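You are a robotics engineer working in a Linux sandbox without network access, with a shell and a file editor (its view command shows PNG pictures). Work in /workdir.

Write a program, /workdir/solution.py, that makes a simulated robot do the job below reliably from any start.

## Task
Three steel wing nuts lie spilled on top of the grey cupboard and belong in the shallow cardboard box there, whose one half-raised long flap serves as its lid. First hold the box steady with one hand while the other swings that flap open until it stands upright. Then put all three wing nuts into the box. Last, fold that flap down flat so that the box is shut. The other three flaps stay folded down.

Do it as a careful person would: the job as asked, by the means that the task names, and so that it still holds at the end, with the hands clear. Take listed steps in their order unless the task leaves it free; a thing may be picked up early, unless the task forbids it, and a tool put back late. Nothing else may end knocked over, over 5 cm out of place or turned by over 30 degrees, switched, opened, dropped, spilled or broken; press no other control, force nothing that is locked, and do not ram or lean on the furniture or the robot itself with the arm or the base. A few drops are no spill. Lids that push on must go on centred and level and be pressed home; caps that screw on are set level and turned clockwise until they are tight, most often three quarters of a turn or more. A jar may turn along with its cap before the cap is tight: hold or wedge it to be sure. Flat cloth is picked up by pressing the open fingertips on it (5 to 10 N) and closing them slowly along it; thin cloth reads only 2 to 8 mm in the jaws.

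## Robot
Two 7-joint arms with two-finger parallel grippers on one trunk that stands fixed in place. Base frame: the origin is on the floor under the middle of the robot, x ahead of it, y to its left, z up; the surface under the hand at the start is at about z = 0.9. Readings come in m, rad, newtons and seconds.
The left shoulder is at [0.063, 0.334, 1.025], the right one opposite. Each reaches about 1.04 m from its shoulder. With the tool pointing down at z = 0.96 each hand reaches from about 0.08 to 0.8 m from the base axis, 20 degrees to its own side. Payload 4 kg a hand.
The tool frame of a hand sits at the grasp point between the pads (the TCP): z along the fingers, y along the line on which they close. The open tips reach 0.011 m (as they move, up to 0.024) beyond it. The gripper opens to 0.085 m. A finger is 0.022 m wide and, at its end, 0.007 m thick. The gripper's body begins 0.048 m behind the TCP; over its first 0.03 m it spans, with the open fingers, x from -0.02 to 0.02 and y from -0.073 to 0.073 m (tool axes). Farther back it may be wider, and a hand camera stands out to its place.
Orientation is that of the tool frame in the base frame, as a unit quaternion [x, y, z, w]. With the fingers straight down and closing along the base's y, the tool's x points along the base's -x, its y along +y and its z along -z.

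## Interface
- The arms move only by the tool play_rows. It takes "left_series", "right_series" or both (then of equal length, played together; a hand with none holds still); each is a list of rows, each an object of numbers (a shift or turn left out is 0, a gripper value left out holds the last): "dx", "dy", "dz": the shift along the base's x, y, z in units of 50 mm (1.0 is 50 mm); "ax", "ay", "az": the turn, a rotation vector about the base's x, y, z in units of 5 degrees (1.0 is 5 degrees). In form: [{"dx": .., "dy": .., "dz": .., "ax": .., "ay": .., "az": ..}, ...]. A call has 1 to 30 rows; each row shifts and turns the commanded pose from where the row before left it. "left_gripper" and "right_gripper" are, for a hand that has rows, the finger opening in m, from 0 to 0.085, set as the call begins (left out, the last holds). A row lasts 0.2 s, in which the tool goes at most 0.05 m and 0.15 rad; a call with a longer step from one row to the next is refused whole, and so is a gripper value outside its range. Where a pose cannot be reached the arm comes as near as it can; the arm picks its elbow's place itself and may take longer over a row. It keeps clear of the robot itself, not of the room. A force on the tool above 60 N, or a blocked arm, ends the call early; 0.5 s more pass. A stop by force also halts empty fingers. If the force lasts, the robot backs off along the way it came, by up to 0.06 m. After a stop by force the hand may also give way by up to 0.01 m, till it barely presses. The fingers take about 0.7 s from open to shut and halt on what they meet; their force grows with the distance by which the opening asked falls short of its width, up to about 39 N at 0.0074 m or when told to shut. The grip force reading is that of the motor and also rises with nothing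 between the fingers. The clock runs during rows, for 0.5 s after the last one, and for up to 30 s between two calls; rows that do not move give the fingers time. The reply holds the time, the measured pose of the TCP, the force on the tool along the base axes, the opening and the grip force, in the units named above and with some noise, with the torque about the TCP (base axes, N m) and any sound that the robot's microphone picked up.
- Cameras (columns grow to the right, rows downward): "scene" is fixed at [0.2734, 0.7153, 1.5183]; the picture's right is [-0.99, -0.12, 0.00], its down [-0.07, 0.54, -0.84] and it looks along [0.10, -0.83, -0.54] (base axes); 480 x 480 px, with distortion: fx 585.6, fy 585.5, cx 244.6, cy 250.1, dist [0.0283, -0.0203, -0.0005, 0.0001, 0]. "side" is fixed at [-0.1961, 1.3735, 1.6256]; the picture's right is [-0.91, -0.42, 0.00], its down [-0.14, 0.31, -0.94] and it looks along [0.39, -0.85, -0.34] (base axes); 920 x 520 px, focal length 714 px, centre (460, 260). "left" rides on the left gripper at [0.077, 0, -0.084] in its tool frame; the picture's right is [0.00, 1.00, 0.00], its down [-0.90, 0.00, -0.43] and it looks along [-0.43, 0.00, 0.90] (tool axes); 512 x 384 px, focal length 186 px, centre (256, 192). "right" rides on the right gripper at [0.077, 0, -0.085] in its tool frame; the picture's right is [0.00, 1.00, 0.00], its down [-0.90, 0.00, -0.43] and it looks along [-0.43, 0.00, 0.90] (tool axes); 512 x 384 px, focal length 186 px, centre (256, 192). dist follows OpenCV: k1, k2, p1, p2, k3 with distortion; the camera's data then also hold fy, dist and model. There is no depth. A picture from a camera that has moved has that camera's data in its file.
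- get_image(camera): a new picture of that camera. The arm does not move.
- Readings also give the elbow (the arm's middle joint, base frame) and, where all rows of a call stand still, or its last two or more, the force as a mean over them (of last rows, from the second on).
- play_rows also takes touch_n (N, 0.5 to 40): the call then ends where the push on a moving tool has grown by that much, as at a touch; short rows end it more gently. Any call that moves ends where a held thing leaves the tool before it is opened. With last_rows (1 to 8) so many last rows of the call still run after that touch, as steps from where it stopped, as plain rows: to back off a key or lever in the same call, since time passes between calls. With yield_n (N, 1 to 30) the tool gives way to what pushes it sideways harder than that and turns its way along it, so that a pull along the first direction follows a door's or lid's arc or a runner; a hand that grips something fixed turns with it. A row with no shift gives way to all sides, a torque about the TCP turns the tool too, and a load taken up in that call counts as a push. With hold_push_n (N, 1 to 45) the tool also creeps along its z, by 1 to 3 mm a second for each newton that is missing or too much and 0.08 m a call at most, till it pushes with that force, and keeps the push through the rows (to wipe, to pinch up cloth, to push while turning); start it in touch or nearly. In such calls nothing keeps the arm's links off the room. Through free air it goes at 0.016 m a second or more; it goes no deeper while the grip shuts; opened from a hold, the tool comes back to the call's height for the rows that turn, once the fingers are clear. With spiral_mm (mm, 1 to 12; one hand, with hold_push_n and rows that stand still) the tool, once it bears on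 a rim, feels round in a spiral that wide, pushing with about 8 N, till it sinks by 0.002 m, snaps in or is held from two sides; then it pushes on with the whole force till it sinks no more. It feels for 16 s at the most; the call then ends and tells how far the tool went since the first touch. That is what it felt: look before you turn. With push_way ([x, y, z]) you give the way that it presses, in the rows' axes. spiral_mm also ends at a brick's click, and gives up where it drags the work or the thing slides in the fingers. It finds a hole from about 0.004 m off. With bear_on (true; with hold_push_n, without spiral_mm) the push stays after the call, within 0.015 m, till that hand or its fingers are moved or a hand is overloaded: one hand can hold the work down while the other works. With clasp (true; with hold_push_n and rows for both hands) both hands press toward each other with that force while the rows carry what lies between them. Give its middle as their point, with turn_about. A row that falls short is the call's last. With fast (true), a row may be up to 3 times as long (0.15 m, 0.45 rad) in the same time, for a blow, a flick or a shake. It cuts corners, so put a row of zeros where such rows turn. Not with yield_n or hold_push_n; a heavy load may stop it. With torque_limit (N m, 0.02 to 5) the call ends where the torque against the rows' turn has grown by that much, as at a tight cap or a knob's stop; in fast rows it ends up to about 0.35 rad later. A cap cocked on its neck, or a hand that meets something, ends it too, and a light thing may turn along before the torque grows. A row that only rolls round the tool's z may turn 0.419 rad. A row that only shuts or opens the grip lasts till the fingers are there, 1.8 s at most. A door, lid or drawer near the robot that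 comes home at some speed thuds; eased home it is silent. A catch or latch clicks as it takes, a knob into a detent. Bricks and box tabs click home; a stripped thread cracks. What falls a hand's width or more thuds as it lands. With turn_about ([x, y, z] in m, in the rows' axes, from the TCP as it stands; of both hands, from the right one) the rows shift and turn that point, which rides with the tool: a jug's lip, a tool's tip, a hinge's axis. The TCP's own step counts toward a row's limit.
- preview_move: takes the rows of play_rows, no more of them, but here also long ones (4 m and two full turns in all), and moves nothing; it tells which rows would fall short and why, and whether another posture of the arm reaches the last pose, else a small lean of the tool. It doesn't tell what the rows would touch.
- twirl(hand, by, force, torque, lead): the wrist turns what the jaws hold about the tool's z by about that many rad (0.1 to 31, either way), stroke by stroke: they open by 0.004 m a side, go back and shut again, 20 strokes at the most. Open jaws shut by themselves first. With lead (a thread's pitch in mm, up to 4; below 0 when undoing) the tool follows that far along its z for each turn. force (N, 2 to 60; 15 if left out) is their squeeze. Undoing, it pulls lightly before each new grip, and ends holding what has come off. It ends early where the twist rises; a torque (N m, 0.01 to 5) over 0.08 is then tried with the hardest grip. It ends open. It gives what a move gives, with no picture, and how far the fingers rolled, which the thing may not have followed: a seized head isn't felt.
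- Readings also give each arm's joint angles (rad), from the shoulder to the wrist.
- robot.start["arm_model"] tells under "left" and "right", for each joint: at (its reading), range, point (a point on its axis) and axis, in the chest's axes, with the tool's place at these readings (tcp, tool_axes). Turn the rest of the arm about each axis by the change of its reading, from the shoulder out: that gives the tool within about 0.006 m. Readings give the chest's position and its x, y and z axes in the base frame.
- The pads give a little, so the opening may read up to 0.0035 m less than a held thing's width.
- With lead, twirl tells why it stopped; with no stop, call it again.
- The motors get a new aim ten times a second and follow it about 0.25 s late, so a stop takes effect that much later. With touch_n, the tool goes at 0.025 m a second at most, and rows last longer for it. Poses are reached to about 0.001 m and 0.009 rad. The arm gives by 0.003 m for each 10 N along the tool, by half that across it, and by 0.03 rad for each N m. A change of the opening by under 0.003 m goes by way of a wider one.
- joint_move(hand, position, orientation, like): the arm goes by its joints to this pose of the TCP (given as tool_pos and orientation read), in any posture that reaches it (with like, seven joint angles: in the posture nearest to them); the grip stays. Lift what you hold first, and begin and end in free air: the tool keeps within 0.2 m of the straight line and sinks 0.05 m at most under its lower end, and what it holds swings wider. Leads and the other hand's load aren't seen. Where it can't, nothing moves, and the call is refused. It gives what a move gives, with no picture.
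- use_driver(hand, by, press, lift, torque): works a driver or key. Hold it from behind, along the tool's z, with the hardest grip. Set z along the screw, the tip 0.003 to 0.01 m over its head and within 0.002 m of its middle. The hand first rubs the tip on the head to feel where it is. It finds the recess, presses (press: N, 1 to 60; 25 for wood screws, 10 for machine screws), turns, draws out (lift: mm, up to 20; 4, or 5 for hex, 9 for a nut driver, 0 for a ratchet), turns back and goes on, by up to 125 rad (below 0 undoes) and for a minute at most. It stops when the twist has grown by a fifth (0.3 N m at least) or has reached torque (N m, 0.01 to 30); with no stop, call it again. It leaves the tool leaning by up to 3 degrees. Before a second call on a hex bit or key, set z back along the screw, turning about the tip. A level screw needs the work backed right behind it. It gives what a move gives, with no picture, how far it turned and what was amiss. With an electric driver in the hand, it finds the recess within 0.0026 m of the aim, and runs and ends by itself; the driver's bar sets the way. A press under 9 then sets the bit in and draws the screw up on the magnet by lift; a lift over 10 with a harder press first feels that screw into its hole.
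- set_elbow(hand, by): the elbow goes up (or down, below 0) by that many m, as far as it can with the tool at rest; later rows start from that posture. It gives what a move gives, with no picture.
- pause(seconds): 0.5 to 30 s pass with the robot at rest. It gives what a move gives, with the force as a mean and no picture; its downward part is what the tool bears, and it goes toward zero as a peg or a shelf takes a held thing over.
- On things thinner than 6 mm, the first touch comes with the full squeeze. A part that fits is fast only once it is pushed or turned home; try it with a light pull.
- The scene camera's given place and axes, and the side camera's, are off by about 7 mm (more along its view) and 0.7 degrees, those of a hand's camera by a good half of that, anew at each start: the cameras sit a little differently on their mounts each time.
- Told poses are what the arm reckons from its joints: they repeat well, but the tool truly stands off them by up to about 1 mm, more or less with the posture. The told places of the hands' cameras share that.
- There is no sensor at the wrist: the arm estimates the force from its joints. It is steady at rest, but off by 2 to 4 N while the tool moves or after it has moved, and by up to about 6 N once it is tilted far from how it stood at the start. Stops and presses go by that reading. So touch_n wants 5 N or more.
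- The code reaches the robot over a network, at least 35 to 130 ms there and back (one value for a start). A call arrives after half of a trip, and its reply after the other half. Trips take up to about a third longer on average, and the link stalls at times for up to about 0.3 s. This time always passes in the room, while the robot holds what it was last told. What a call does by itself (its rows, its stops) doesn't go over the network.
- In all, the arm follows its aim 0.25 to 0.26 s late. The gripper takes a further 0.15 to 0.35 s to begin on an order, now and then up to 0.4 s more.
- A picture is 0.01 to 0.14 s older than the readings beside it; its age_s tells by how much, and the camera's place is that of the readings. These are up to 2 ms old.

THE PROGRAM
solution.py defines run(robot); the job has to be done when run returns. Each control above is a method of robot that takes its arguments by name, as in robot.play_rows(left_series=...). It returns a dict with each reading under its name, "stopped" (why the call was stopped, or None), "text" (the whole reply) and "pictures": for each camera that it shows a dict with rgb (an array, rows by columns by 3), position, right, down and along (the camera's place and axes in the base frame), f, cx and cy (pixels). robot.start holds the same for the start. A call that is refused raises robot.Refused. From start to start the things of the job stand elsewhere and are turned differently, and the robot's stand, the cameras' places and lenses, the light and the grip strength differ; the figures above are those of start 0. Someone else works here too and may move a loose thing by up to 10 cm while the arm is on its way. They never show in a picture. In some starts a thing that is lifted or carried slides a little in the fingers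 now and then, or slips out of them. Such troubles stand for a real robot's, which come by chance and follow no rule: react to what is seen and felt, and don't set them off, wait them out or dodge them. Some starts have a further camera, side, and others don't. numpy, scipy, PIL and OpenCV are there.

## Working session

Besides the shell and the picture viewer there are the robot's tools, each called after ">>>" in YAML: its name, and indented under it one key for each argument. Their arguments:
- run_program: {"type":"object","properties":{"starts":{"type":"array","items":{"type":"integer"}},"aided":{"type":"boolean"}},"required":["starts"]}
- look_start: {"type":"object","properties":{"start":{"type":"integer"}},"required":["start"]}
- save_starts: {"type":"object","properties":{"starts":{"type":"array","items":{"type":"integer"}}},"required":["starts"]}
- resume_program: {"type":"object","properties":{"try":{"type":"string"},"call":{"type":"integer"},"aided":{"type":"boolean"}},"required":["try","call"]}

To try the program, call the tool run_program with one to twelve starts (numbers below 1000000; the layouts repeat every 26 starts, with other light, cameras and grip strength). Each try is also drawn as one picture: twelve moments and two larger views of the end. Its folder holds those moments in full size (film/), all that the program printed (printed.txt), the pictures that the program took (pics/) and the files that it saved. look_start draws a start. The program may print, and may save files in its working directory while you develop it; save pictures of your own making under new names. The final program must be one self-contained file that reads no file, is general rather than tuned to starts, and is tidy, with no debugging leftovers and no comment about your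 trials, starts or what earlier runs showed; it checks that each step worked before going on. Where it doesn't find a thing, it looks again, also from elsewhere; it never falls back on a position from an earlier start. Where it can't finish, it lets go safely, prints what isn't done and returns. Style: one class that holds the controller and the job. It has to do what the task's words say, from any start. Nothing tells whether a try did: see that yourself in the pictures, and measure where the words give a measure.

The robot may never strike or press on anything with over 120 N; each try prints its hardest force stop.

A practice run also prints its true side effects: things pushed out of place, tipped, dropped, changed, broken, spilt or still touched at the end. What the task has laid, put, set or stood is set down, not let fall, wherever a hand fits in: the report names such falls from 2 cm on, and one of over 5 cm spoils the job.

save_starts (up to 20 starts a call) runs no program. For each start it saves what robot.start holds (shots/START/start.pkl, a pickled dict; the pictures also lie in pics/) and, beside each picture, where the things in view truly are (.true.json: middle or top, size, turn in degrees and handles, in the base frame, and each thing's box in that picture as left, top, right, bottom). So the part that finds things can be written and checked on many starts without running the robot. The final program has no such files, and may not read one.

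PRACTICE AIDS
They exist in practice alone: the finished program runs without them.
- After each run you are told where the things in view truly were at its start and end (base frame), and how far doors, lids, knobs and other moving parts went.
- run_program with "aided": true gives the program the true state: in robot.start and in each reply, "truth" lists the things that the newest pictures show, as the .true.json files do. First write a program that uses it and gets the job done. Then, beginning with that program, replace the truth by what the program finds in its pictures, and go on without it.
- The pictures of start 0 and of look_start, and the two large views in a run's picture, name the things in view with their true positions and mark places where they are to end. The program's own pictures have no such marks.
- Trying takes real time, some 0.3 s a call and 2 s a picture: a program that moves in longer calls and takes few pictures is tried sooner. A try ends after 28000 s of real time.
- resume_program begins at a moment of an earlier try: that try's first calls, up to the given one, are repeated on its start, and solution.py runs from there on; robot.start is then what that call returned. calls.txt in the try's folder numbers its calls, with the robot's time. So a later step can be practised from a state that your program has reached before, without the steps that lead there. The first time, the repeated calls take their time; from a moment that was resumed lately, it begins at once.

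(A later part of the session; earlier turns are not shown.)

```bash
cd /workdir; cat shots/1/pics/000_scene.true.json; echo; cat > dev/truth.py <<'E'
import json,glob,pickle
import numpy as np
def truth(s):
    T={}
    for f in sorted(glob.glob(f'/workdir/shots/{s}/pics/*.true.json')):
        for t in json.load(open(f))['things']:
            if 'centre' not in t: t['centre']=t.get('top')
            T[(t['name'],str(t['centre']))]=t
    return list(T.values())
def start(s):
    return pickle.load(open(f'/workdir/shots/{s}/start.pkl','rb'))
if __name__=='__main__':
  for s in range(26):
    d=start(s)
    print('=====',s,list(d['pictures']),d['left_tool_pos'],d['right_tool_pos'])
    for t in sorted(truth(s),key=lambda t:t['name']):
        if 'pivot' in t:
            if 'carton' in t['name']: print('  ',t['name'][14:],'piv',t['pivot'],'ax',t['axis'],t['now'],t['handles'])
        else: print('  ',t['name'],t['centre'],t.get('size'),t.get('yaw'),t.get('tilt'),t.get('foot_top_z'))
E
python3 dev/truth.py | head -330 | tail -n +13 | cut -c1-130
```

```text
{"time_s": 0.0, "things": [{"name": "sample carton", "centre": [0.56, -0.148, 0.937], "size": [0.425, 0.21, 0.075], "yaw": 90.0, "tilt": 0, "foot_top_z": [0.9, 0.975], "box": [82, 216, 240, 422]}, {"name": "sample carton front flap", "centre": [0.629, -0.148, 1.011], "handles": [[0.604, -0.148, 1.036]], "moves": "turns", "axis": [0.0, -1.0, 0.0], "pivot": [0.663, -0.148, 0.977], "now": 45.0, "shut_open": [90.0, 0.0], "box": [72, 151, 129, 394]}, {"name": "wing nut", "centre": [0.427, -0.152, 0.91], "size": [0.038, 0.012, 0.019], "yaw": 92.0, "tilt": 0, "foot_top_z": [0.9, 0.919], "box": [224, 263, 233, 282]}, {"name": "sample carton", "top": [0.56, -0.148, 0.908], "size": [0.409, 0.194], "yaw": 90.0}, {"name": "wing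 nut", "centre": [0.492, 0.119, 0.91], "size": [0.038, 0.012, 0.019], "yaw": 168.0, "tilt": 0, "foot_top_z": [0.9, 0.919], "box": [208, 425, 236, 437]}, {"name": "wing nut", "centre": [0.394, 0.081, 0.91], "size": [0.038, 0.012, 0.019], "yaw": 61.0, "tilt": 0, "foot_top_z": [0.9, 0.919], "box": [278, 376, 289, 400]}, {"name": "glue remover spray trigger", "centre": [0.62, 0.173, 1.08], "handles": [[0.62, 0.18, 1.075]], "moves": "turns", "axis": [-1.0, 0.0, 0.0], "pivot": [0.62, 0.169, 1.103], "now": -0.0, "shut_open": [0.0, 20.0], "box": [103, 419, 120, 442]}, {"name": "sample carton back flap", "centre": [0.504, -0.148, 0.982], "handles": [[0.54, -0.148, 0.986]], "moves": "turns", "axis": [0.0, 1.0, 0.0], "pivot": [0.457, -0.148, 0.977], "now": 84.0, "shut_open": [90.0, 0.0], "box": [134, 170, 239, 373]}, {"name": "sample carton right flap", "centre": [0.56, 0.015, 0.972], "handles": [[0.56, -0.02, 0.973]], "moves": "turns", "axis": [1.0, 0.0, 0.0], "pivot": [0.56, 0.063, 0.972], "now": 89.4, "shut_open": [90.0, 0.0], "box": [88, 321, 234, 396]}, {"name": "sample carton left flap", "centre": [0.56, -0.311, 0.972], "handles": [[0.56, -0.275, 0.973]], "moves": "turns", "axis": [-1.0, 0.0, 0.0], "pivot": [0.56, -0.358, 0.972], "now": 89.4, "shut_open": [90.0, 0.0], "box": [110, 179, 141, 220]}, {"name": "measuring jug", "centre": [0.43, 0.303, 0.972], "size": [0.173, 0.12, 0.145], "yaw": -90.0, "tilt": 0, "foot_top_z": [0.9, 1.045], "handles": [[0.43, 0.222, 0.98]], "box": [268, 449, 361, 501]}, {"name": "glue remover spray", "centre": [0.62, 0.143, 1.012], "size": [0.099, 0.052, 0.225], "yaw": -90.0, "tilt": 0, "foot_top_z": [0.9, 1.125], "box": [88, 354, 150, 493]}, {"name": "lid", "centre": [0.45, 0.482, 1.115], "size": [0.04, 0.04, 0.022], "yaw": -90.0, "tilt": 0, "foot_top_z":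 [1.104, 1.126]}, {"name": "gear oil bottle", "centre": [0.45, 0.482, 1.011], "size": [0.117, 0.058, 0.223], "yaw": -90.0, "tilt": 0, "foot_top_z": [0.9, 1.123]}]}
   gear oil bottle [0.45, 0.482, 1.011] [0.117, 0.058, 0.223] -90.0 0 [0.9, 1.123]
   glue remover spray [0.62, 0.143, 1.012] [0.099, 0.052, 0.225] -90.0 0 [0.9, 1.125]
   lid [0.45, 0.482, 1.115] [0.04, 0.04, 0.022] -90.0 0 [1.104, 1.126]
   measuring jug [0.43, 0.303, 0.972] [0.173, 0.12, 0.145] -90.0 0 [0.9, 1.045]
   sample carton [0.56, -0.148, 0.937] [0.425, 0.21, 0.075] 90.0 0 [0.9, 0.975]
   sample carton [0.56, -0.148, 0.908] [0.409, 0.194] 90.0 None None
   back flap piv [0.457, -0.148, 0.977] ax [0.0, 1.0, 0.0] 84.0 [[0.54, -0.148, 0.986]]
   front flap piv [0.663, -0.148, 0.977] ax [0.0, -1.0, 0.0] 45.0 [[0.604, -0.148, 1.036]]
   left flap piv [0.56, -0.358, 0.972] ax [-1.0, 0.0, 0.0] 89.4 [[0.56, -0.275, 0.973]]
   right flap piv [0.56, 0.063, 0.972] ax [1.0, 0.0, 0.0] 89.4 [[0.56, -0.02, 0.973]]
   wing nut [0.427, -0.152, 0.91] [0.038, 0.012, 0.019] 92.0 0 [0.9, 0.919]
   wing nut [0.492, 0.119, 0.91] [0.038, 0.012, 0.019] 168.0 0 [0.9, 0.919]
   wing nut [0.394, 0.081, 0.91] [0.038, 0.012, 0.019] 61.0 0 [0.9, 0.919]
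===== 2 ['scene', 'right', 'left', 'side'] [0.3684, 0.0759, 1.1659] [0.2998, -0.2272, 1.2401]
   glue remover spray [0.62, 0.166, 1.012] [0.099, 0.052, 0.225] -90.0 0 [0.9, 1.125]
   lid [0.45, 0.506, 1.115] [0.04, 0.04, 0.022] -90.0 0 [1.104, 1.126]
   measuring jug [0.43, 0.326, 0.972] [0.173, 0.12, 0.145] -90.0 0 [0.9, 1.045]
   sample carton [0.612, -0.125, 0.937] [0.425, 0.21, 0.075] 85.0 0 [0.9, 0.975]
   back flap piv [0.509, -0.116, 0.977] ax [0.09, 1.0, 0.0] 84.0 [[0.592, -0.123, 0.986]]
   front flap piv [0.715, -0.134, 0.977] ax [-0.09, -1.0, 0.0] 45.0 [[0.656, -0.129, 1.036]]
   left flap piv [0.594, -0.335, 0.972] ax [-1.0, 0.09, 0.0] 89.4 [[0.601, -0.252, 0.973]]
   right flap piv [0.63, 0.085, 0.972] ax [1.0, -0.09, 0.0] 89.4 [[0.623, 0.002, 0.973]]
   wing nut [0.389, -0.189, 0.91] [0.038, 0.012, 0.019] -59.0 0 [0.9, 0.919]
   wing nut [0.357, -0.093, 0.91] [0.038, 0.012, 0.019] 103.0 0 [0.9, 0.919]
   wing nut [0.345, 0.188, 0.91] [0.038, 0.012, 0.019] -138.0 0 [0.9, 0.919]
===== 3 ['scene', 'right', 'left', 'side'] [0.3641, 0.0968, 1.2062] [0.4105, -0.2073, 1.1663]
   glue remover spray [0.578, 0.241, 1.012] [0.099, 0.052, 0.225] -90.0 0 [0.9, 1.125]
   measuring jug [0.388, 0.401, 0.972] [0.173, 0.12, 0.145] -90.0 0 [0.9, 1.045]
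   sample carton [0.518, -0.05, 0.937] [0.425, 0.21, 0.075] 90.0 0 [0.9, 0.975]
   sample carton [0.518, -0.05, 0.908] [0.409, 0.194] 90.0 None None
   back flap piv [0.415, -0.05, 0.977] ax [0.0, 1.0, 0.0] 84.0 [[0.498, -0.05, 0.986]]
   front flap piv [0.621, -0.05, 0.977] ax [0.0, -1.0, 0.0] 45.0 [[0.562, -0.05, 1.036]]
   left flap piv [0.518, -0.26, 0.972] ax [-1.0, 0.0, 0.0] 89.4 [[0.518, -0.177, 0.973]]
   right flap piv [0.518, 0.161, 0.972] ax [1.0, 0.0, 0.0] 89.4 [[0.518, 0.078, 0.973]]
   wing nut [0.309, -0.036, 0.91] [0.038, 0.012, 0.019] -127.0 0 [0.9, 0.919]
   wing nut [0.359, -0.152, 0.91] [0.038, 0.012, 0.019] 28.0 0 [0.9, 0.919]
   wing nut [0.352, 0.02, 0.91] [0.038, 0.012, 0.019] 98.0 0 [0.9, 0.919]
===== 4 ['scene', 'right', 'left', 'side'] [0.355, 0.1247, 1.2145] [0.4107, -0.2065, 1.1664]
   glue remover spray [0.62, 0.184, 1.012] [0.099, 0.052, 0.225] -90.0 0 [0.9, 1.125]
   lid [0.45, 0.525, 1.115] [0.04, 0.04, 0.022] -90.0 0 [1.104, 1.126]
   measuring jug [0.43, 0.344, 0.972] [0.173, 0.12, 0.145] -90.0 0 [0.9, 1.045]
   sample carton [0.56, -0.105, 0.937] [0.425, 0.21, 0.075] 90.0 0 [0.9, 0.975]
   back flap piv [0.457, -0.105, 0.977] ax [0.0, 1.0, 0.0] 84.0 [[0.54, -0.105, 0.986]]
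   front flap piv [0.663, -0.105, 0.977] ax [0.0, -1.0, 0.0] 45.0 [[0.604, -0.105, 1.036]]
   left flap piv [0.56, -0.315, 0.972] ax [-1.0, 0.0, 0.0] 89.4 [[0.56, -0.233, 0.973]]
   right flap piv [0.56, 0.106, 0.972] ax [1.0, 0.0, 0.0] 89.4 [[0.56, 0.023, 0.973]]
   wing nut [0.417, -0.083, 0.91] [0.038, 0.012, 0.019] 93.0 0 [0.9, 0.919]
   wing nut [0.453, 0.132, 0.91] [0.038, 0.012, 0.019] -170.0 0 [0.9, 0.919]
   wing nut [0.472, 0.214, 0.91] [0.038, 0.012, 0.019] 78.0 0 [0.9, 0.919]
===== 5 ['scene', 'right', 'left', 'side'] [0.3485, 0.1422, 1.1661] [0.3511, -0.1356, 1.1656]
   glue remover spray [0.629, 0.24, 1.012] [0.099, 0.052, 0.225] -90.0 0 [0.9, 1.125]
   measuring jug [0.439, 0.4, 0.972] [0.173, 0.12, 0.145] -90.0 0 [0.9, 1.045]
   sample carton [0.579, -0.054, 0.937] [0.425, 0.21, 0.075] 93.0 0 [0.9, 0.975]
   back flap piv [0.476, -0.059, 0.977] ax [-0.05, 1.0, 0.0] 84.0 [[0.559, -0.055, 0.986]]
   front flap piv [0.682, -0.049, 0.977] ax [0.05, -1.0, 0.0] 45.0 [[0.623, -0.052, 1.036]]
   left flap piv [0.59, -0.264, 0.972] ax [-1.0, -0.05, 0.0] 89.4 [[0.586, -0.181, 0.973]]
   right flap piv [0.568, 0.156, 0.972] ax [1.0, 0.05, 0.0] 89.4 [[0.572, 0.073, 0.973]]
   wing nut [0.387, -0.058, 0.91] [0.038, 0.012, 0.019] 28.0 0 [0.9, 0.919]
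   wing nut [0.432, 0.217, 0.91] [0.038, 0.012, 0.019] 70.0 0 [0.9, 0.919]
   wing nut [0.419, 0.093, 0.91] [0.038, 0.012, 0.019] 177.0 0 [0.9, 0.919]
===== 6 ['scene', 'right', 'left', 'side'] [0.3736, 0.045, 1.2259] [0.3364, -0.3126, 1.2387]
   glue remover spray [0.62, 0.134, 1.012] [0.099, 0.052, 0.225] -90.0 0 [0.9, 1.125]
   lid [0.45, 0.474, 1.115] [0.04, 0.04, 0.022] -90.0 0 [1.104, 1.126]
   measuring jug [0.43, 0.294, 0.972] [0.173, 0.12, 0.145] -90.0 0 [0.9, 1.045]
   sample carton [0.56, -0.156, 0.937] [0.425, 0.21, 0.075] 90.0 0 [0.9, 0.975]
   sample carton [0.56, -0.156, 0.908] [0.409, 0.194] 90.0 None None
   back flap piv [0.457, -0.156, 0.977] ax [0.0, 1.0, 0.0] 84.0 [[0.54, -0.156, 0.986]]
   front flap piv [0.663, -0.156, 0.977] ax [0.0, -1.0, 0.0] 45.0 [[0.604, -0.156, 1.036]]
   left flap piv [0.56, -0.366, 0.972] ax [-1.0, 0.0, 0.0] 89.4 [[0.56, -0.283, 0.973]]
   right flap piv [0.56, 0.055, 0.972] ax [1.0, 0.0, 0.0] 89.4 [[0.56, -0.028, 0.973]]
   wing nut [0.384, -0.257, 0.91] [0.038, 0.012, 0.019] 166.0 0 [0.9, 0.919]
   wing nut [0.323, 0.067, 0.91] [0.038, 0.012, 0.019] 111.0 0 [0.9, 0.919]
   wing nut [0.32, -0.217, 0.91] [0.038, 0.012, 0.019] -83.0 0 [0.9, 0.919]
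===== 7 ['scene', 'right', 'left', 'side'] [0.3596, 0.1105, 1.1661] [0.3839, -0.2531, 1.1659]
   gear oil bottle [0.5, 0.464, 1.011] [0.117, 0.058, 0.223] -90.0 0 [0.9, 1.123]
   glue remover spray [0.67, 0.125, 1.012] [0.099, 0.052, 0.225] -90.0 0 [0.9, 1.125]
   lid [0.5, 0.464, 1.115] [0.04, 0.04, 0.022] -90.0 0 [1.104, 1.126]
   measuring jug [0.48, 0.285, 0.972] [0.173, 0.12, 0.145] -90.0 0 [0.9, 1.045]
   sample carton [0.61, -0.166, 0.937] [0.425, 0.21, 0.075] 90.0 0 [0.9, 0.975]
   back flap piv [0.507, -0.166, 0.977] ax [0.0, 1.0, 0.0] 84.0 [[0.59, -0.166, 0.986]]
   front flap piv [0.713, -0.166, 0.977] ax [0.0, -1.0, 0.0] 45.0 [[0.654, -0.166, 1.036]]
   left flap piv [0.61, -0.376, 0.972] ax [-1.0, 0.0, 0.0] 89.4 [[0.61, -0.293, 0.973]]
   right flap piv [0.61, 0.045, 0.972] ax [1.0, 0.0, 0.0] 89.4 [[0.61, -0.038, 0.973]]
   wing nut [0.44, -0.113, 0.91] [0.038, 0.012, 0.019] -54.0 0 [0.9, 0.919]
   wing nut [0.363, 0.096, 0.91] [0.038, 0.012, 0.019] -47.0 0 [0.9, 0.919]
   wing nut [0.524, 0.139, 0.91] [0.038, 0.012, 0.019] -54.0 0 [0.9, 0.919]
===== 8 ['scene', 'right', 'left', 'side'] [0.3454, 0.1487, 1.1664] [0.3427, -0.1549, 1.2181]
   glue remover spray [0.621, 0.241, 1.012] [0.099, 0.052, 0.225] -90.0 0 [0.9, 1.125]
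   lid [0.451, 0.58, 1.115] [0.04, 0.04, 0.022] -90.0 0 [1.104, 1.126]
   measuring jug [0.431, 0.401, 0.972] [0.173, 0.12, 0.145] -90.0 0 [0.9, 1.045]
   sample carton [0.606, -0.087, 0.937] [0.425, 0.21, 0.075] 91.0 0 [0.9, 0.975]
   sample carton [0.606, -0.087, 0.908] [0.409, 0.194] 91.0 None None
   back flap piv [0.503, -0.088, 0.977] ax [-0.01, 1.0, 0.0] 84.0 [[0.586, -0.087, 0.986]]
   front flap piv [0.709, -0.086, 0.977] ax [0.01, -1.0, 0.0] 45.0 [[0.65, -0.086, 1.036]]
   left flap piv [0.608, -0.297, 0.972] ax [-1.0, -0.01, 0.0] 89.4 [[0.607, -0.214, 0.973]]
   right flap piv [0.604, 0.124, 0.972] ax [1.0, 0.01, 0.0] 89.4 [[0.605, 0.041, 0.973]]
   wing nut [0.394, -0.019, 0.91] [0.038, 0.012, 0.019] 62.0 0 [0.9, 0.919]
   wing nut [0.381, 0.119, 0.91] [0.038, 0.012, 0.019] 51.0 0 [0.9, 0.919]
   wing nut [0.372, 0.258, 0.91] [0.038, 0.012, 0.019] -155.0 0 [0.9, 0.919]
===== 9 ['scene', 'right', 'left', 'side'] [0.4586, 0.0382, 1.1656] [0.3476, -0.3011, 1.1656]
   glue remover spray [0.62, 0.152, 1.012] [0.099, 0.052, 0.225] -90.0 0 [0.9, 1.125]
   measuring jug [0.43, 0.312, 0.972] [0.173, 0.12, 0.145] -90.0 0 [0.9, 1.045]
   sample carton [0.528, -0.182, 0.937] [0.425, 0.21, 0.075] 85.0 0 [0.9, 0.975]
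   sample carton [0.528, -0.182, 0.908] [0.409, 0.194] 85.0 None None
   back flap piv [0.425, -0.172, 0.977] ax [0.09, 1.0, 0.0] 84.0 [[0.508, -0.18, 0.986]]
   front flap piv [0.631, -0.191, 0.977] ax [-0.09, -1.0, 0.0] 45.0 [[0.572, -0.186, 1.036]]
   left flap piv [0.509, -0.391, 0.972] ax [-1.0, 0.09, 0.0] 89.4 [[0.517, -0.309, 0.973]]
   right flap piv [0.547, 0.028, 0.972] ax [1.0, -0.09, 0.0] 89.4 [[0.54, -0.055, 0.973]]
   wing nut [0.338, -0.076, 0.91] [0.038, 0.012, 0.019] 58.0 0 [0.9, 0.919]
   wing nut [0.359, -0.225, 0.91] [0.038, 0.012, 0.019] -11.0 0 [0.9, 0.919]
   wing nut [0.517, 0.158, 0.91] [0.038, 0.012, 0.019] 55.0 0 [0.9, 0.919]
===== 10 ['scene', 'right', 'left', 'side'] [0.3539, 0.127, 1.2001] [0.3337, -0.1726, 1.2403]
   glue remover spray [0.602, 0.24, 1.012] [0.099, 0.052, 0.225] -90.0 0 [0.9, 1.125]
   measuring jug [0.412, 0.4, 0.972] [0.173, 0.12, 0.145] -90.0 0 [0.9, 1.045]
   sample carton [0.542, -0.05, 0.937] [0.425, 0.21, 0.075] 90.0 0 [0.9, 0.975]
   sample carton [0.542, -0.05, 0.908] [0.409, 0.194] 90.0 None None
   back flap piv [0.439, -0.05, 0.977] ax [0.0, 1.0, 0.0] 84.0 [[0.522, -0.05, 0.986]]
   front flap piv [0.645, -0.05, 0.977] ax [0.0, -1.0, 0.0] 45.0 [[0.586, -0.05, 1.036]]
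   left flap piv [0.542, -0.26, 0.972] ax [-1.0, 0.0, 0.0] 89.4 [[0.542, -0.178, 0.973]]
   right flap piv [0.542, 0.161, 0.972] ax [1.0, 0.0, 0.0] 89.4 [[0.542, 0.078, 0.973]]
   wing nut [0.368, -0.243, 0.91] [0.038, 0.012, 0.019] -47.0 0 [0.9, 0.919]
   wing nut [0.403, -0.107, 0.91] [0.038, 0.012, 0.019] -141.0 0 [0.9, 0.919]
   wing nut [0.373, 0.152, 0.91] [0.038, 0.012, 0.019] 39.0 0 [0.9, 0.919]
===== 11 ['scene', 'right', 'left', 'side'] [0.3509, 0.1347, 1.2124] [0.3448, -0.1504, 1.2079]
   glue remover spray [0.62, 0.212, 1.012] [0.099, 0.052, 0.225] -90.0 0 [0.9, 1.125]
   measuring jug [0.43, 0.373, 0.972] [0.173, 0.12, 0.145] -90.0 0 [0.9, 1.045]
   sample carton [0.56, -0.077, 0.937] [0.425, 0.21, 0.075] 90.0 0 [0.9, 0.975]
   back flap piv [0.457, -0.077, 0.977] ax [0.0, 1.0, 0.0] 84.0 [[0.54, -0.077, 0.986]]
   front flap piv [0.663, -0.077, 0.977] ax [0.0, -1.0, 0.0] 45.0 [[0.604, -0.077, 1.036]]
   left flap piv [0.56, -0.287, 0.972] ax [-1.0, 0.0, 0.0] 89.4 [[0.56, -0.205, 0.973]]
   right flap piv [0.56, 0.134, 0.972] ax [1.0, 0.0, 0.0] 89.4 [[0.56, 0.051, 0.973]]
   wing nut [0.353, 0.02, 0.91] [0.038, 0.012, 0.019] -75.0 0 [0.9, 0.919]
   wing nut [0.399, 0.171, 0.91] [0.038, 0.012, 0.019] -84.0 0 [0.9, 0.919]
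   wing nut [0.533, 0.199, 0.91] [0.038, 0.012, 0.019] 180.0 0 [0.9, 0.919]
===== 12 ['scene', 'right', 'left', 'side'] [0.3616, 0.1034, 1.1662] [0.341, -0.1588, 1.1932]
   glue remover spray [0.614, 0.24, 1.012] [0.099, 0.052, 0.225] -90.0 0 [0.9, 1.125]
   measuring jug [0.424, 0.4, 0.972] [0.173, 0.12, 0.145] -90.0 0 [0.9, 1.045]
   sample carton [0.556, -0.071, 0.937] [0.425, 0.21, 0.075] 85.0 0 [0.9, 0.975]
   sample carton [0.556, -0.071, 0.908] [0.409, 0.194] 85.0 None None
   back flap piv [0.453, -0.062, 0.977] ax [0.09, 1.0, 0.0] 84.0 [[0.536, -0.069, 0.986]]
   front flap piv [0.659, -0.08, 0.977] ax [-0.09, -1.0, 0.0] 45.0 [[0.6, -0.075, 1.036]]
   left flap piv [0.538, -0.281, 0.972] ax [-1.0, 0.09, 0.0] 89.4 [[0.545, -0.198, 0.973]]
   right flap piv [0.574, 0.139, 0.972] ax [1.0, -0.09, 0.0] 89.4 [[0.567, 0.056, 0.973]]
   wing nut [0.391, -0.11, 0.91] [0.038, 0.012, 0.019] 153.0 0 [0.9, 0.919]
   wing nut [0.388, 0.043, 0.91] [0.038, 0.012, 0.019] 125.0 0 [0.9, 0.919]
   wing nut [0.387, 0.215, 0.91] [0.038, 0.012, 0.019] 6.0 0 [0.9, 0.919]
===== 13 ['scene', 'right', 'left', 'side'] [0.356, 0.1222, 1.2147] [0.328, -0.184, 1.2305]
   glue remover spray [0.628, 0.241, 1.012] [0.099, 0.052, 0.225] -90.0 0 [0.9, 1.125]
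   measuring jug [0.438, 0.401, 0.972] [0.173, 0.12, 0.145] -90.0 0 [0.9, 1.045]
   sample carton [0.674, -0.101, 0.937] [0.425, 0.21, 0.075] 91.0 0 [0.9, 0.975]
   back flap piv [0.571, -0.102, 0.977] ax [-0.01, 1.0, 0.0] 84.0 [[0.654, -0.101, 0.986]]
   front flap piv [0.777, -0.1, 0.977] ax [0.01, -1.0, 0.0] 45.0 [[0.718, -0.1, 1.036]]
   left flap piv [0.676, -0.311, 0.972] ax [-1.0, -0.01, 0.0] 89.4 [[0.675, -0.228, 0.973]]
   right flap piv [0.672, 0.11, 0.972] ax [1.0, 0.01, 0.0] 89.4 [[0.673, 0.027, 0.973]]
   wing nut [0.388, 0.076, 0.91] [0.038, 0.012, 0.019] -120.0 0 [0.9, 0.919]
   wing nut [0.438, -0.009, 0.91] [0.038, 0.012, 0.019] 91.0 0 [0.9, 0.919]
   wing nut [0.361, 0.233, 0.91] [0.038, 0.012, 0.019] -61.0 0 [0.9, 0.919]
===== 14 ['scene', 'right', 'left', 'side'] [0.3463, 0.1463, 1.1659] [0.3534, -0.1293, 1.1664]
   glue remover spray [0.653, 0.29, 1.012] [0.099, 0.052, 0.225] -90.0 0 [0.9, 1.125]
   measuring jug [0.463, 0.45, 0.972] [0.173, 0.12, 0.145] -90.0 0 [0.9, 1.045]
   sample carton [0.609, -0.023, 0.937] [0.425, 0.21, 0.075] 93.0 0 [0.9, 0.975]
   sample carton [0.609, -0.023, 0.908] [0.409, 0.194] 93.0 None None
   back flap piv [0.506, -0.028, 0.977] ax [-0.05, 1.0, 0.0] 84.0 [[0.589, -0.024, 0.986]]
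   front flap piv [0.712, -0.018, 0.977] ax [0.05, -1.0, 0.0] 45.0 [[0.653, -0.021, 1.036]]
   left flap piv [0.619, -0.233, 0.972] ax [-1.0, -0.05, 0.0] 89.4 [[0.615, -0.15, 0.973]]
   right flap piv [0.599, 0.187, 0.972] ax [1.0, 0.05, 0.0] 89.4 [[0.603, 0.104, 0.973]]
   wing nut [0.453, 0.013, 0.91] [0.038, 0.012, 0.019] 156.0 0 [0.9, 0.919]
   wing nut [0.456, -0.16, 0.91] [0.038, 0.012, 0.019] 94.0 0 [0.9, 0.919]
   wing nut [0.365, 0.042, 0.91] [0.038, 0.012, 0.019] -60.0 0 [0.9, 0.919]
===== 15 ['scene', 'right', 'left', 'side'] [0.3553, 0.1237, 1.1668] [0.3488, -0.1406, 1.1659]
   glue remover spray [0.67, 0.176, 1.012] [0.099, 0.052, 0.225] -90.0 0 [0.9, 1.125]
   lid [0.5, 0.517, 1.115] [0.04, 0.04, 0.022] -90.0 0 [1.104, 1.126]
   measuring jug [0.48, 0.336, 0.972] [0.173, 0.12, 0.145] -90.0 0 [0.9, 1.045]
   sample carton [0.61, -0.113, 0.937] [0.425, 0.21, 0.075] 90.0 0 [0.9, 0.975]
   sample carton [0.61, -0.113, 0.908] [0.409, 0.194] 90.0 None None
   back flap piv [0.507, -0.113, 0.977] ax [0.0, 1.0, 0.0] 84.0 [[0.59, -0.113, 0.986]]
   front flap piv [0.713, -0.113, 0.977] ax [0.0, -1.0, 0.0] 45.0 [[0.654, -0.113, 1.036]]
   left flap piv [0.61, -0.323, 0.972] ax [-1.0, 0.0, 0.0] 89.4 [[0.61, -0.241, 0.973]]
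   right flap piv [0.61, 0.098, 0.972] ax [1.0, 0.0, 0.0] 89.4 [[0.61, 0.015, 0.973]]
   wing nut [0.465, 0.023, 0.91] [0.038, 0.012, 0.019] -44.0 0 [0.9, 0.919]
   wing nut [0.396, 0.141, 0.91] [0.038, 0.012, 0.019] -164.0 0 [0.9, 0.919]
   wing nut [0.551, 0.149, 0.91] [0.038, 0.012, 0.019] 37.0 0 [0.9, 0.919]
===== 16 ['scene', 'right', 'left', 'side'] [0.3719, 0.0574, 1.1658] [0.3277, -0.1838, 1.1864]
   glue remover spray [0.608, 0.191, 1.012] [0.099, 0.052, 0.225] -90.0 0 [0.9, 1.125]
   measuring jug [0.418, 0.351, 0.972] [0.173, 0.12, 0.145] -90.0 0 [0.9, 1.045]
   sample carton [0.548, -0.1, 0.937] [0.425, 0.21, 0.075] 90.0 0 [0.9, 0.975]
   sample carton [0.548, -0.1, 0.908] [0.409, 0.194] 90.0 None None
   back flap piv [0.445, -0.1, 0.977] ax [0.0, 1.0, 0.0] 84.0 [[0.528, -0.1, 0.986]]
   front flap piv [0.651, -0.1, 0.977] ax [0.0, -1.0, 0.0] 45.0 [[0.592, -0.1, 1.036]]
   left flap piv [0.548, -0.31, 0.972] ax [-1.0, 0.0, 0.0] 89.4 [[0.548, -0.227, 0.973]]
   right flap piv [0.548, 0.111, 0.972] ax [1.0, 0.0, 0.0] 89.4 [[0.548, 0.028, 0.973]]
   wing nut [0.38, -0.276, 0.91] [0.038, 0.012, 0.019] 103.0 0 [0.9, 0.919]
   wing nut [0.372, -0.145, 0.91] [0.038, 0.012, 0.019] 27.0 0 [0.9, 0.919]
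   wing nut [0.406, 0.021, 0.91] [0.038, 0.012, 0.019] 27.0 0 [0.9, 0.919]
===== 17 ['scene', 'right', 'left', 'side'] [0.3696, 0.0697, 1.1658] [0.3392, -0.3108, 1.2044]
   gear oil bottle [0.45, 0.454, 1.011] [0.117, 0.058, 0.223] -90.0 0 [0.9, 1.123]
   glue remover spray [0.62, 0.115, 1.012] [0.099, 0.052, 0.225] -90.0 0 [0.9, 1.125]
   lid [0.45, 0.454, 1.115] [0.04, 0.04, 0.022] -90.0 0 [1.104, 1.126]
   measuring jug [0.43, 0.275, 0.972] [0.173, 0.12, 0.145] -90.0 0 [0.9, 1.045]
   sample carton [0.56, -0.176, 0.937] [0.425, 0.21, 0.075] 90.0 0 [0.9, 0.975]
   sample carton [0.56, -0.176, 0.908] [0.409, 0.194] 90.0 None None
   back flap piv [0.457, -0.176, 0.977] ax [0.0, 1.0, 0.0] 84.0 [[0.54, -0.176, 0.986]]
   front flap piv [0.663, -0.176, 0.977] ax [0.0, -1.0, 0.0] 45.0 [[0.604, -0.176, 1.036]]
   left flap piv [0.56, -0.386, 0.972] ax [-1.0, 0.0, 0.0] 89.4 [[0.56, -0.303, 0.973]]
   right flap piv [0.56, 0.035, 0.972] ax [1.0, 0.0, 0.0] 89.4 [[0.56, -0.048, 0.973]]
   wing nut [0.366, -0.095, 0.91] [0.038, 0.012, 0.019] -20.0 0 [0.9, 0.919]
   wing nut [0.416, -0.319, 0.91] [0.038, 0.012, 0.019] -127.0 0 [0.9, 0.919]
   wing nut [0.531, 0.076, 0.91] [0.038, 0.012, 0.019] 34.0 0 [0.9, 0.919]
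===== 18 ['scene', 'right', 'left', 'side'] [0.3682, 0.077, 1.1659] [0.3027, -0.224, 1.2334]
   glue remover spray [0.62, 0.183, 1.012] [0.099, 0.052, 0.225] -90.0 0 [0.9, 1.125]
   measuring jug [0.43, 0.343, 0.972] [0.173, 0.12, 0.145] -90.0 0 [0.9, 1.045]
   sample carton [0.56, -0.108, 0.937] [0.425, 0.21, 0.075] 90.0 0 [0.9, 0.975]
   back flap piv [0.457, -0.108, 0.977] ax [0.0, 1.0, 0.0] 84.0 [[0.54, -0.108, 0.986]]
   front flap piv [0.663, -0.108, 0.977] ax [0.0, -1.0, 0.0] 45.0 [[0.604, -0.108, 1.036]]
   left flap piv [0.56, -0.318, 0.972] ax [-1.0, 0.0, 0.0] 89.4 [[0.56, -0.235, 0.973]]
   right flap piv [0.56, 0.103, 0.972] ax [1.0, 0.0, 0.0] 89.4 [[0.56, 0.02, 0.973]]
   wing nut [0.344, -0.27, 0.91] [0.038, 0.012, 0.019] 174.0 0 [0.9, 0.919]
   wing nut [0.419, 0.042, 0.91] [0.038, 0.012, 0.019] -58.0 0 [0.9, 0.919]
   wing nut [0.381, 0.19, 0.91] [0.038, 0.012, 0.019] -63.0 0 [0.9, 0.919]
===== 19 ['scene', 'right', 'left', 'side'] [0.3564, 0.1209, 1.1662] [0.3426, -0.1548, 1.1657]
   glue remover spray [0.562, 0.291, 1.012] [0.099, 0.052, 0.225] -90.0 0 [0.9, 1.125]
   measuring jug [0.372, 0.451, 0.972] [0.173, 0.12, 0.145] -90.0 0 [0.9, 1.045]
   sample carton [0.541, -0.017, 0.937] [0.425, 0.21, 0.075] 95.0 0 [0.9, 0.975]
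   back flap piv [0.438, -0.025, 0.977] ax [-0.08, 1.0, 0.0] 84.0 [[0.521, -0.018, 0.986]]
   front flap piv [0.644, -0.009, 0.977] ax [0.08, -1.0, 0.0] 45.0 [[0.585, -0.013, 1.036]]
   left flap piv [0.558, -0.227, 0.972] ax [-1.0, -0.08, 0.0] 89.4 [[0.551, -0.144, 0.973]]
   right flap piv [0.524, 0.193, 0.972] ax [1.0, 0.08, 0.0] 89.4 [[0.531, 0.11, 0.973]]
   wing nut [0.338, 0.047, 0.91] [0.038, 0.012, 0.019] 145.0 0 [0.9, 0.919]
   wing nut [0.358, 0.152, 0.91] [0.038, 0.012, 0.019] -125.0 0 [0.9, 0.919]
   wing nut [0.372, -0.008, 0.91] [0.038, 0.012, 0.019] -73.0 0 [0.9, 0.919]
===== 20 ['scene', 'right', 'left', 'side'] [0.3641, 0.0946, 1.1896] [0.3342, -0.172, 1.2406]
   glue remover spray [0.669, 0.191, 1.012] [0.099, 0.052, 0.225] -90.0 0 [0.9, 1.125]
   measuring jug [0.479, 0.351, 0.972] [0.173, 0.12, 0.145] -90.0 0 [0.9, 1.045]
   sample carton [0.609, -0.1, 0.937] [0.425, 0.21, 0.075] 90.0 0 [0.9, 0.975]
   sample carton [0.609, -0.1, 0.908] [0.409, 0.194] 90.0 None None
   back flap piv [0.506, -0.1, 0.977] ax [0.0, 1.0, 0.0] 84.0 [[0.589, -0.1, 0.986]]
   front flap piv [0.712, -0.1, 0.977] ax [0.0, -1.0, 0.0] 45.0 [[0.653, -0.1, 1.036]]
   left flap piv [0.609, -0.31, 0.972] ax [-1.0, 0.0, 0.0] 89.4 [[0.609, -0.227, 0.973]]
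   right flap piv [0.609, 0.111, 0.972] ax [1.0, 0.0, 0.0] 89.4 [[0.609, 0.028, 0.973]]
   wing nut [0.379, -0.185, 0.91] [0.038, 0.012, 0.019] 90.0 0 [0.9, 0.919]
   wing nut [0.349, 0.108, 0.91] [0.038, 0.012, 0.019] -23.0 0 [0.9, 0.919]
   wing nut [0.384, -0.119, 0.91] [0.038, 0.012, 0.019] -67.0 0 [0.9, 0.919]
===== 21 ['scene', 'right', 'left', 'side'] [0.3466, 0.147, 1.1662] [0.3541, -0.1261, 1.1664]
   glue remover spray [0.603, 0.241, 1.012] [0.099, 0.052, 0.225] -90.0 0 [0.9, 1.125]
   lid [0.433, 0.58, 1.115] [0.04, 0.04, 0.022] -90.0 0 [1.104, 1.126]
   measuring jug [0.413, 0.401, 0.972] [0.173, 0.12, 0.145] -90.0 0 [0.9, 1.045]
   sample carton [0.564, -0.049, 0.937] [0.425, 0.21, 0.075] 92.0 0 [0.9, 0.975]
   sample carton [0.564, -0.049, 0.908] [0.409, 0.194] 92.0 None None
   back flap piv [0.461, -0.052, 0.977] ax [-0.03, 1.0, 0.0] 84.0 [[0.544, -0.049, 0.986]]
   front flap piv [0.667, -0.046, 0.977] ax [0.03, -1.0, 0.0] 45.0 [[0.608, -0.048, 1.036]]
   left flap piv [0.57, -0.259, 0.972] ax [-1.0, -0.03, 0.0] 89.4 [[0.567, -0.176, 0.973]]
   right flap piv [0.558, 0.162, 0.972] ax [1.0, 0.03, 0.0] 89.4 [[0.561, 0.079, 0.973]]
   wing nut [0.402, -0.166, 0.91] [0.038, 0.012, 0.019] -94.0 0 [0.9, 0.919]
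   wing nut [0.363, 0.168, 0.91] [0.038, 0.012, 0.019] 160.0 0 [0.9, 0.919]
   wing nut [0.453, 0.257, 0.91] [0.038, 0.012, 0.019] 151.0 0 [0.9, 0.919]
===== 22 ['scene', 'right', 'left', 'side'] [0.3627, 0.101, 1.1659] [0.3777, -0.2621, 1.1659]
   glue remover spray [0.67, 0.205, 1.012] [0.099, 0.052, 0.225] -90.0 0 [0.9, 1.125]
   measuring jug [0.48, 0.365, 0.972] [0.173, 0.12, 0.145] -90.0 0 [0.9, 1.045]
   sample carton [0.681, -0.137, 0.937] [0.425, 0.21, 0.075] 88.0 0 [0.9, 0.975]
   sample carton [0.681, -0.137, 0.908] [0.409, 0.194] 88.0 None None
   back flap piv [0.578, -0.133, 0.977] ax [0.03, 1.0, 0.0] 84.0 [[0.661, -0.136, 0.986]]
   front flap piv [0.784, -0.14, 0.977] ax [-0.03, -1.0, 0.0] 45.0 [[0.725, -0.138, 1.036]]
   left flap piv [0.674, -0.347, 0.972] ax [-1.0, 0.03, 0.0] 89.4 [[0.677, -0.264, 0.973]]
   right flap piv [0.688, 0.074, 0.972] ax [1.0, -0.03, 0.0] 89.4 [[0.685, -0.009, 0.973]]
   wing nut [0.418, -0.223, 0.91] [0.038, 0.012, 0.019] -173.0 0 [0.9, 0.919]
   wing nut [0.473, -0.094, 0.91] [0.038, 0.012, 0.019] 70.0 0 [0.9, 0.919]
   wing nut [0.405, 0.246, 0.91] [0.038, 0.012, 0.019] -37.0 0 [0.9, 0.919]
===== 23 ['scene', 'right', 'left', 'side'] [0.3288, 0.183, 1.2412] [0.3607, -0.1071, 1.2082]
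   glue remover spray [0.565, 0.29, 1.012] [0.099, 0.052, 0.225] -90.0 0 [0.9, 1.125]
   measuring jug [0.375, 0.45, 0.972] [0.173, 0.12, 0.145] -90.0 0 [0.9, 1.045]
   sample carton [0.505, 0.0, 0.937] [0.425, 0.21, 0.075] 90.0 0 [0.9, 0.975]
   sample carton [0.505, 0.0, 0.908] [0.409, 0.194] 90.0 None None
   back flap piv [0.402, 0.0, 0.977] ax [0.0, 1.0, 0.0] 84.0 [[0.485, 0.0, 0.986]]
   front flap piv [0.608, 0.0, 0.977] ax [0.0, -1.0, 0.0] 45.0 [[0.549, 0.0, 1.036]]
   left flap piv [0.505, -0.21, 0.972] ax [-1.0, 0.0, 0.0] 89.4 [[0.505, -0.128, 0.973]]
   right flap piv [0.505, 0.211, 0.972] ax [1.0, 0.0, 0.0] 89.4 [[0.505, 0.128, 0.973]]
   wing nut [0.354, 0.076, 0.91] [0.038, 0.012, 0.019] -34.0 0 [0.9, 0.919]
   wing nut [0.345, -0.042, 0.91] [0.038, 0.012, 0.019] -82.0 0 [0.9, 0.919]
   wing nut [0.33, 0.22, 0.91] [0.038, 0.012, 0.019] -168.0 0 [0.9, 0.919]
===== 24 ['scene', 'right', 'left', 'side'] [0.3536, 0.1276, 1.1661] [0.3407, -0.1588, 1.1665]
   glue remover spray [0.62, 0.207, 1.012] [0.099, 0.052, 0.225] -90.0 0 [0.9, 1.125]
   measuring jug [0.43, 0.367, 0.972] [0.173, 0.12, 0.145] -90.0 0 [0.9, 1.045]
   sample carton [0.56, -0.084, 0.937] [0.425, 0.21, 0.075] 90.0 0 [0.9, 0.975]
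   sample carton [0.56, -0.084, 0.908] [0.409, 0.194] 90.0 None None
   back flap piv [0.457, -0.084, 0.977] ax [0.0, 1.0, 0.0] 84.0 [[0.54, -0.084, 0.986]]
   front flap piv [0.663, -0.084, 0.977] ax [0.0, -1.0, 0.0] 45.0 [[0.604, -0.084, 1.036]]
   left flap piv [0.56, -0.294, 0.972] ax [-1.0, 0.0, 0.0] 89.4 [[0.56, -0.211, 0.973]]
   right flap piv [0.56, 0.127, 0.972] ax [1.0, 0.0, 0.0] 89.4 [[0.56, 0.044, 0.973]]
   wing nut [0.402, -0.192, 0.91] [0.038, 0.012, 0.019] -169.0 0 [0.9, 0.919]
   wing nut [0.384, 0.061, 0.91] [0.038, 0.012, 0.019] 157.0 0 [0.9, 0.919]
   wing nut [0.501, 0.218, 0.91] [0.038, 0.012, 0.019] 177.0 0 [0.9, 0.919]
===== 25 ['scene', 'right', 'left', 'side'] [0.3509, 0.133, 1.1657] [0.3195, -0.1995, 1.2102]
   gear oil bottle [0.45, 0.5, 1.011] [0.117, 0.058, 0.223] -90.0 0 [0.9, 1.123]
   glue remover spray [0.62, 0.159, 1.012] [0.099, 0.052, 0.225] -90.0 0 [0.9, 1.125]
   measuring jug [0.43, 0.319, 0.972] [0.173, 0.12, 0.145] -90.0 0 [0.9, 1.045]
   sample carton [0.56, -0.13, 0.937] [0.425, 0.21, 0.075] 90.0 0 [0.9, 0.975]
   sample carton [0.56, -0.13, 0.908] [0.409, 0.194] 90.0 None None
   back flap piv [0.457, -0.13, 0.977] ax [0.0, 1.0, 0.0] 84.0 [[0.54, -0.13, 0.986]]
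   front flap piv [0.663, -0.13, 0.977] ax [0.0, -1.0, 0.0] 45.0 [[0.604, -0.13, 1.036]]
   left flap piv [0.56, -0.34, 0.972] ax [-1.0, 0.0, 0.0] 89.4 [[0.56, -0.258, 0.973]]
   right flap piv [0.56, 0.081, 0.972] ax [1.0, 0.0, 0.0] 89.4 [[0.56, -0.002, 0.973]]
   wing nut [0.304, -0.05, 0.91] [0.038, 0.012, 0.019] -86.0 0 [0.9, 0.919]
   wing nut [0.401, 0.122, 0.91] [0.038, 0.012, 0.019] 171.0 0 [0.9, 0.919]
   wing nut [0.333, 0.234, 0.91] [0.038, 0.012, 0.019] -164.0 0 [0.9, 0.919]
```

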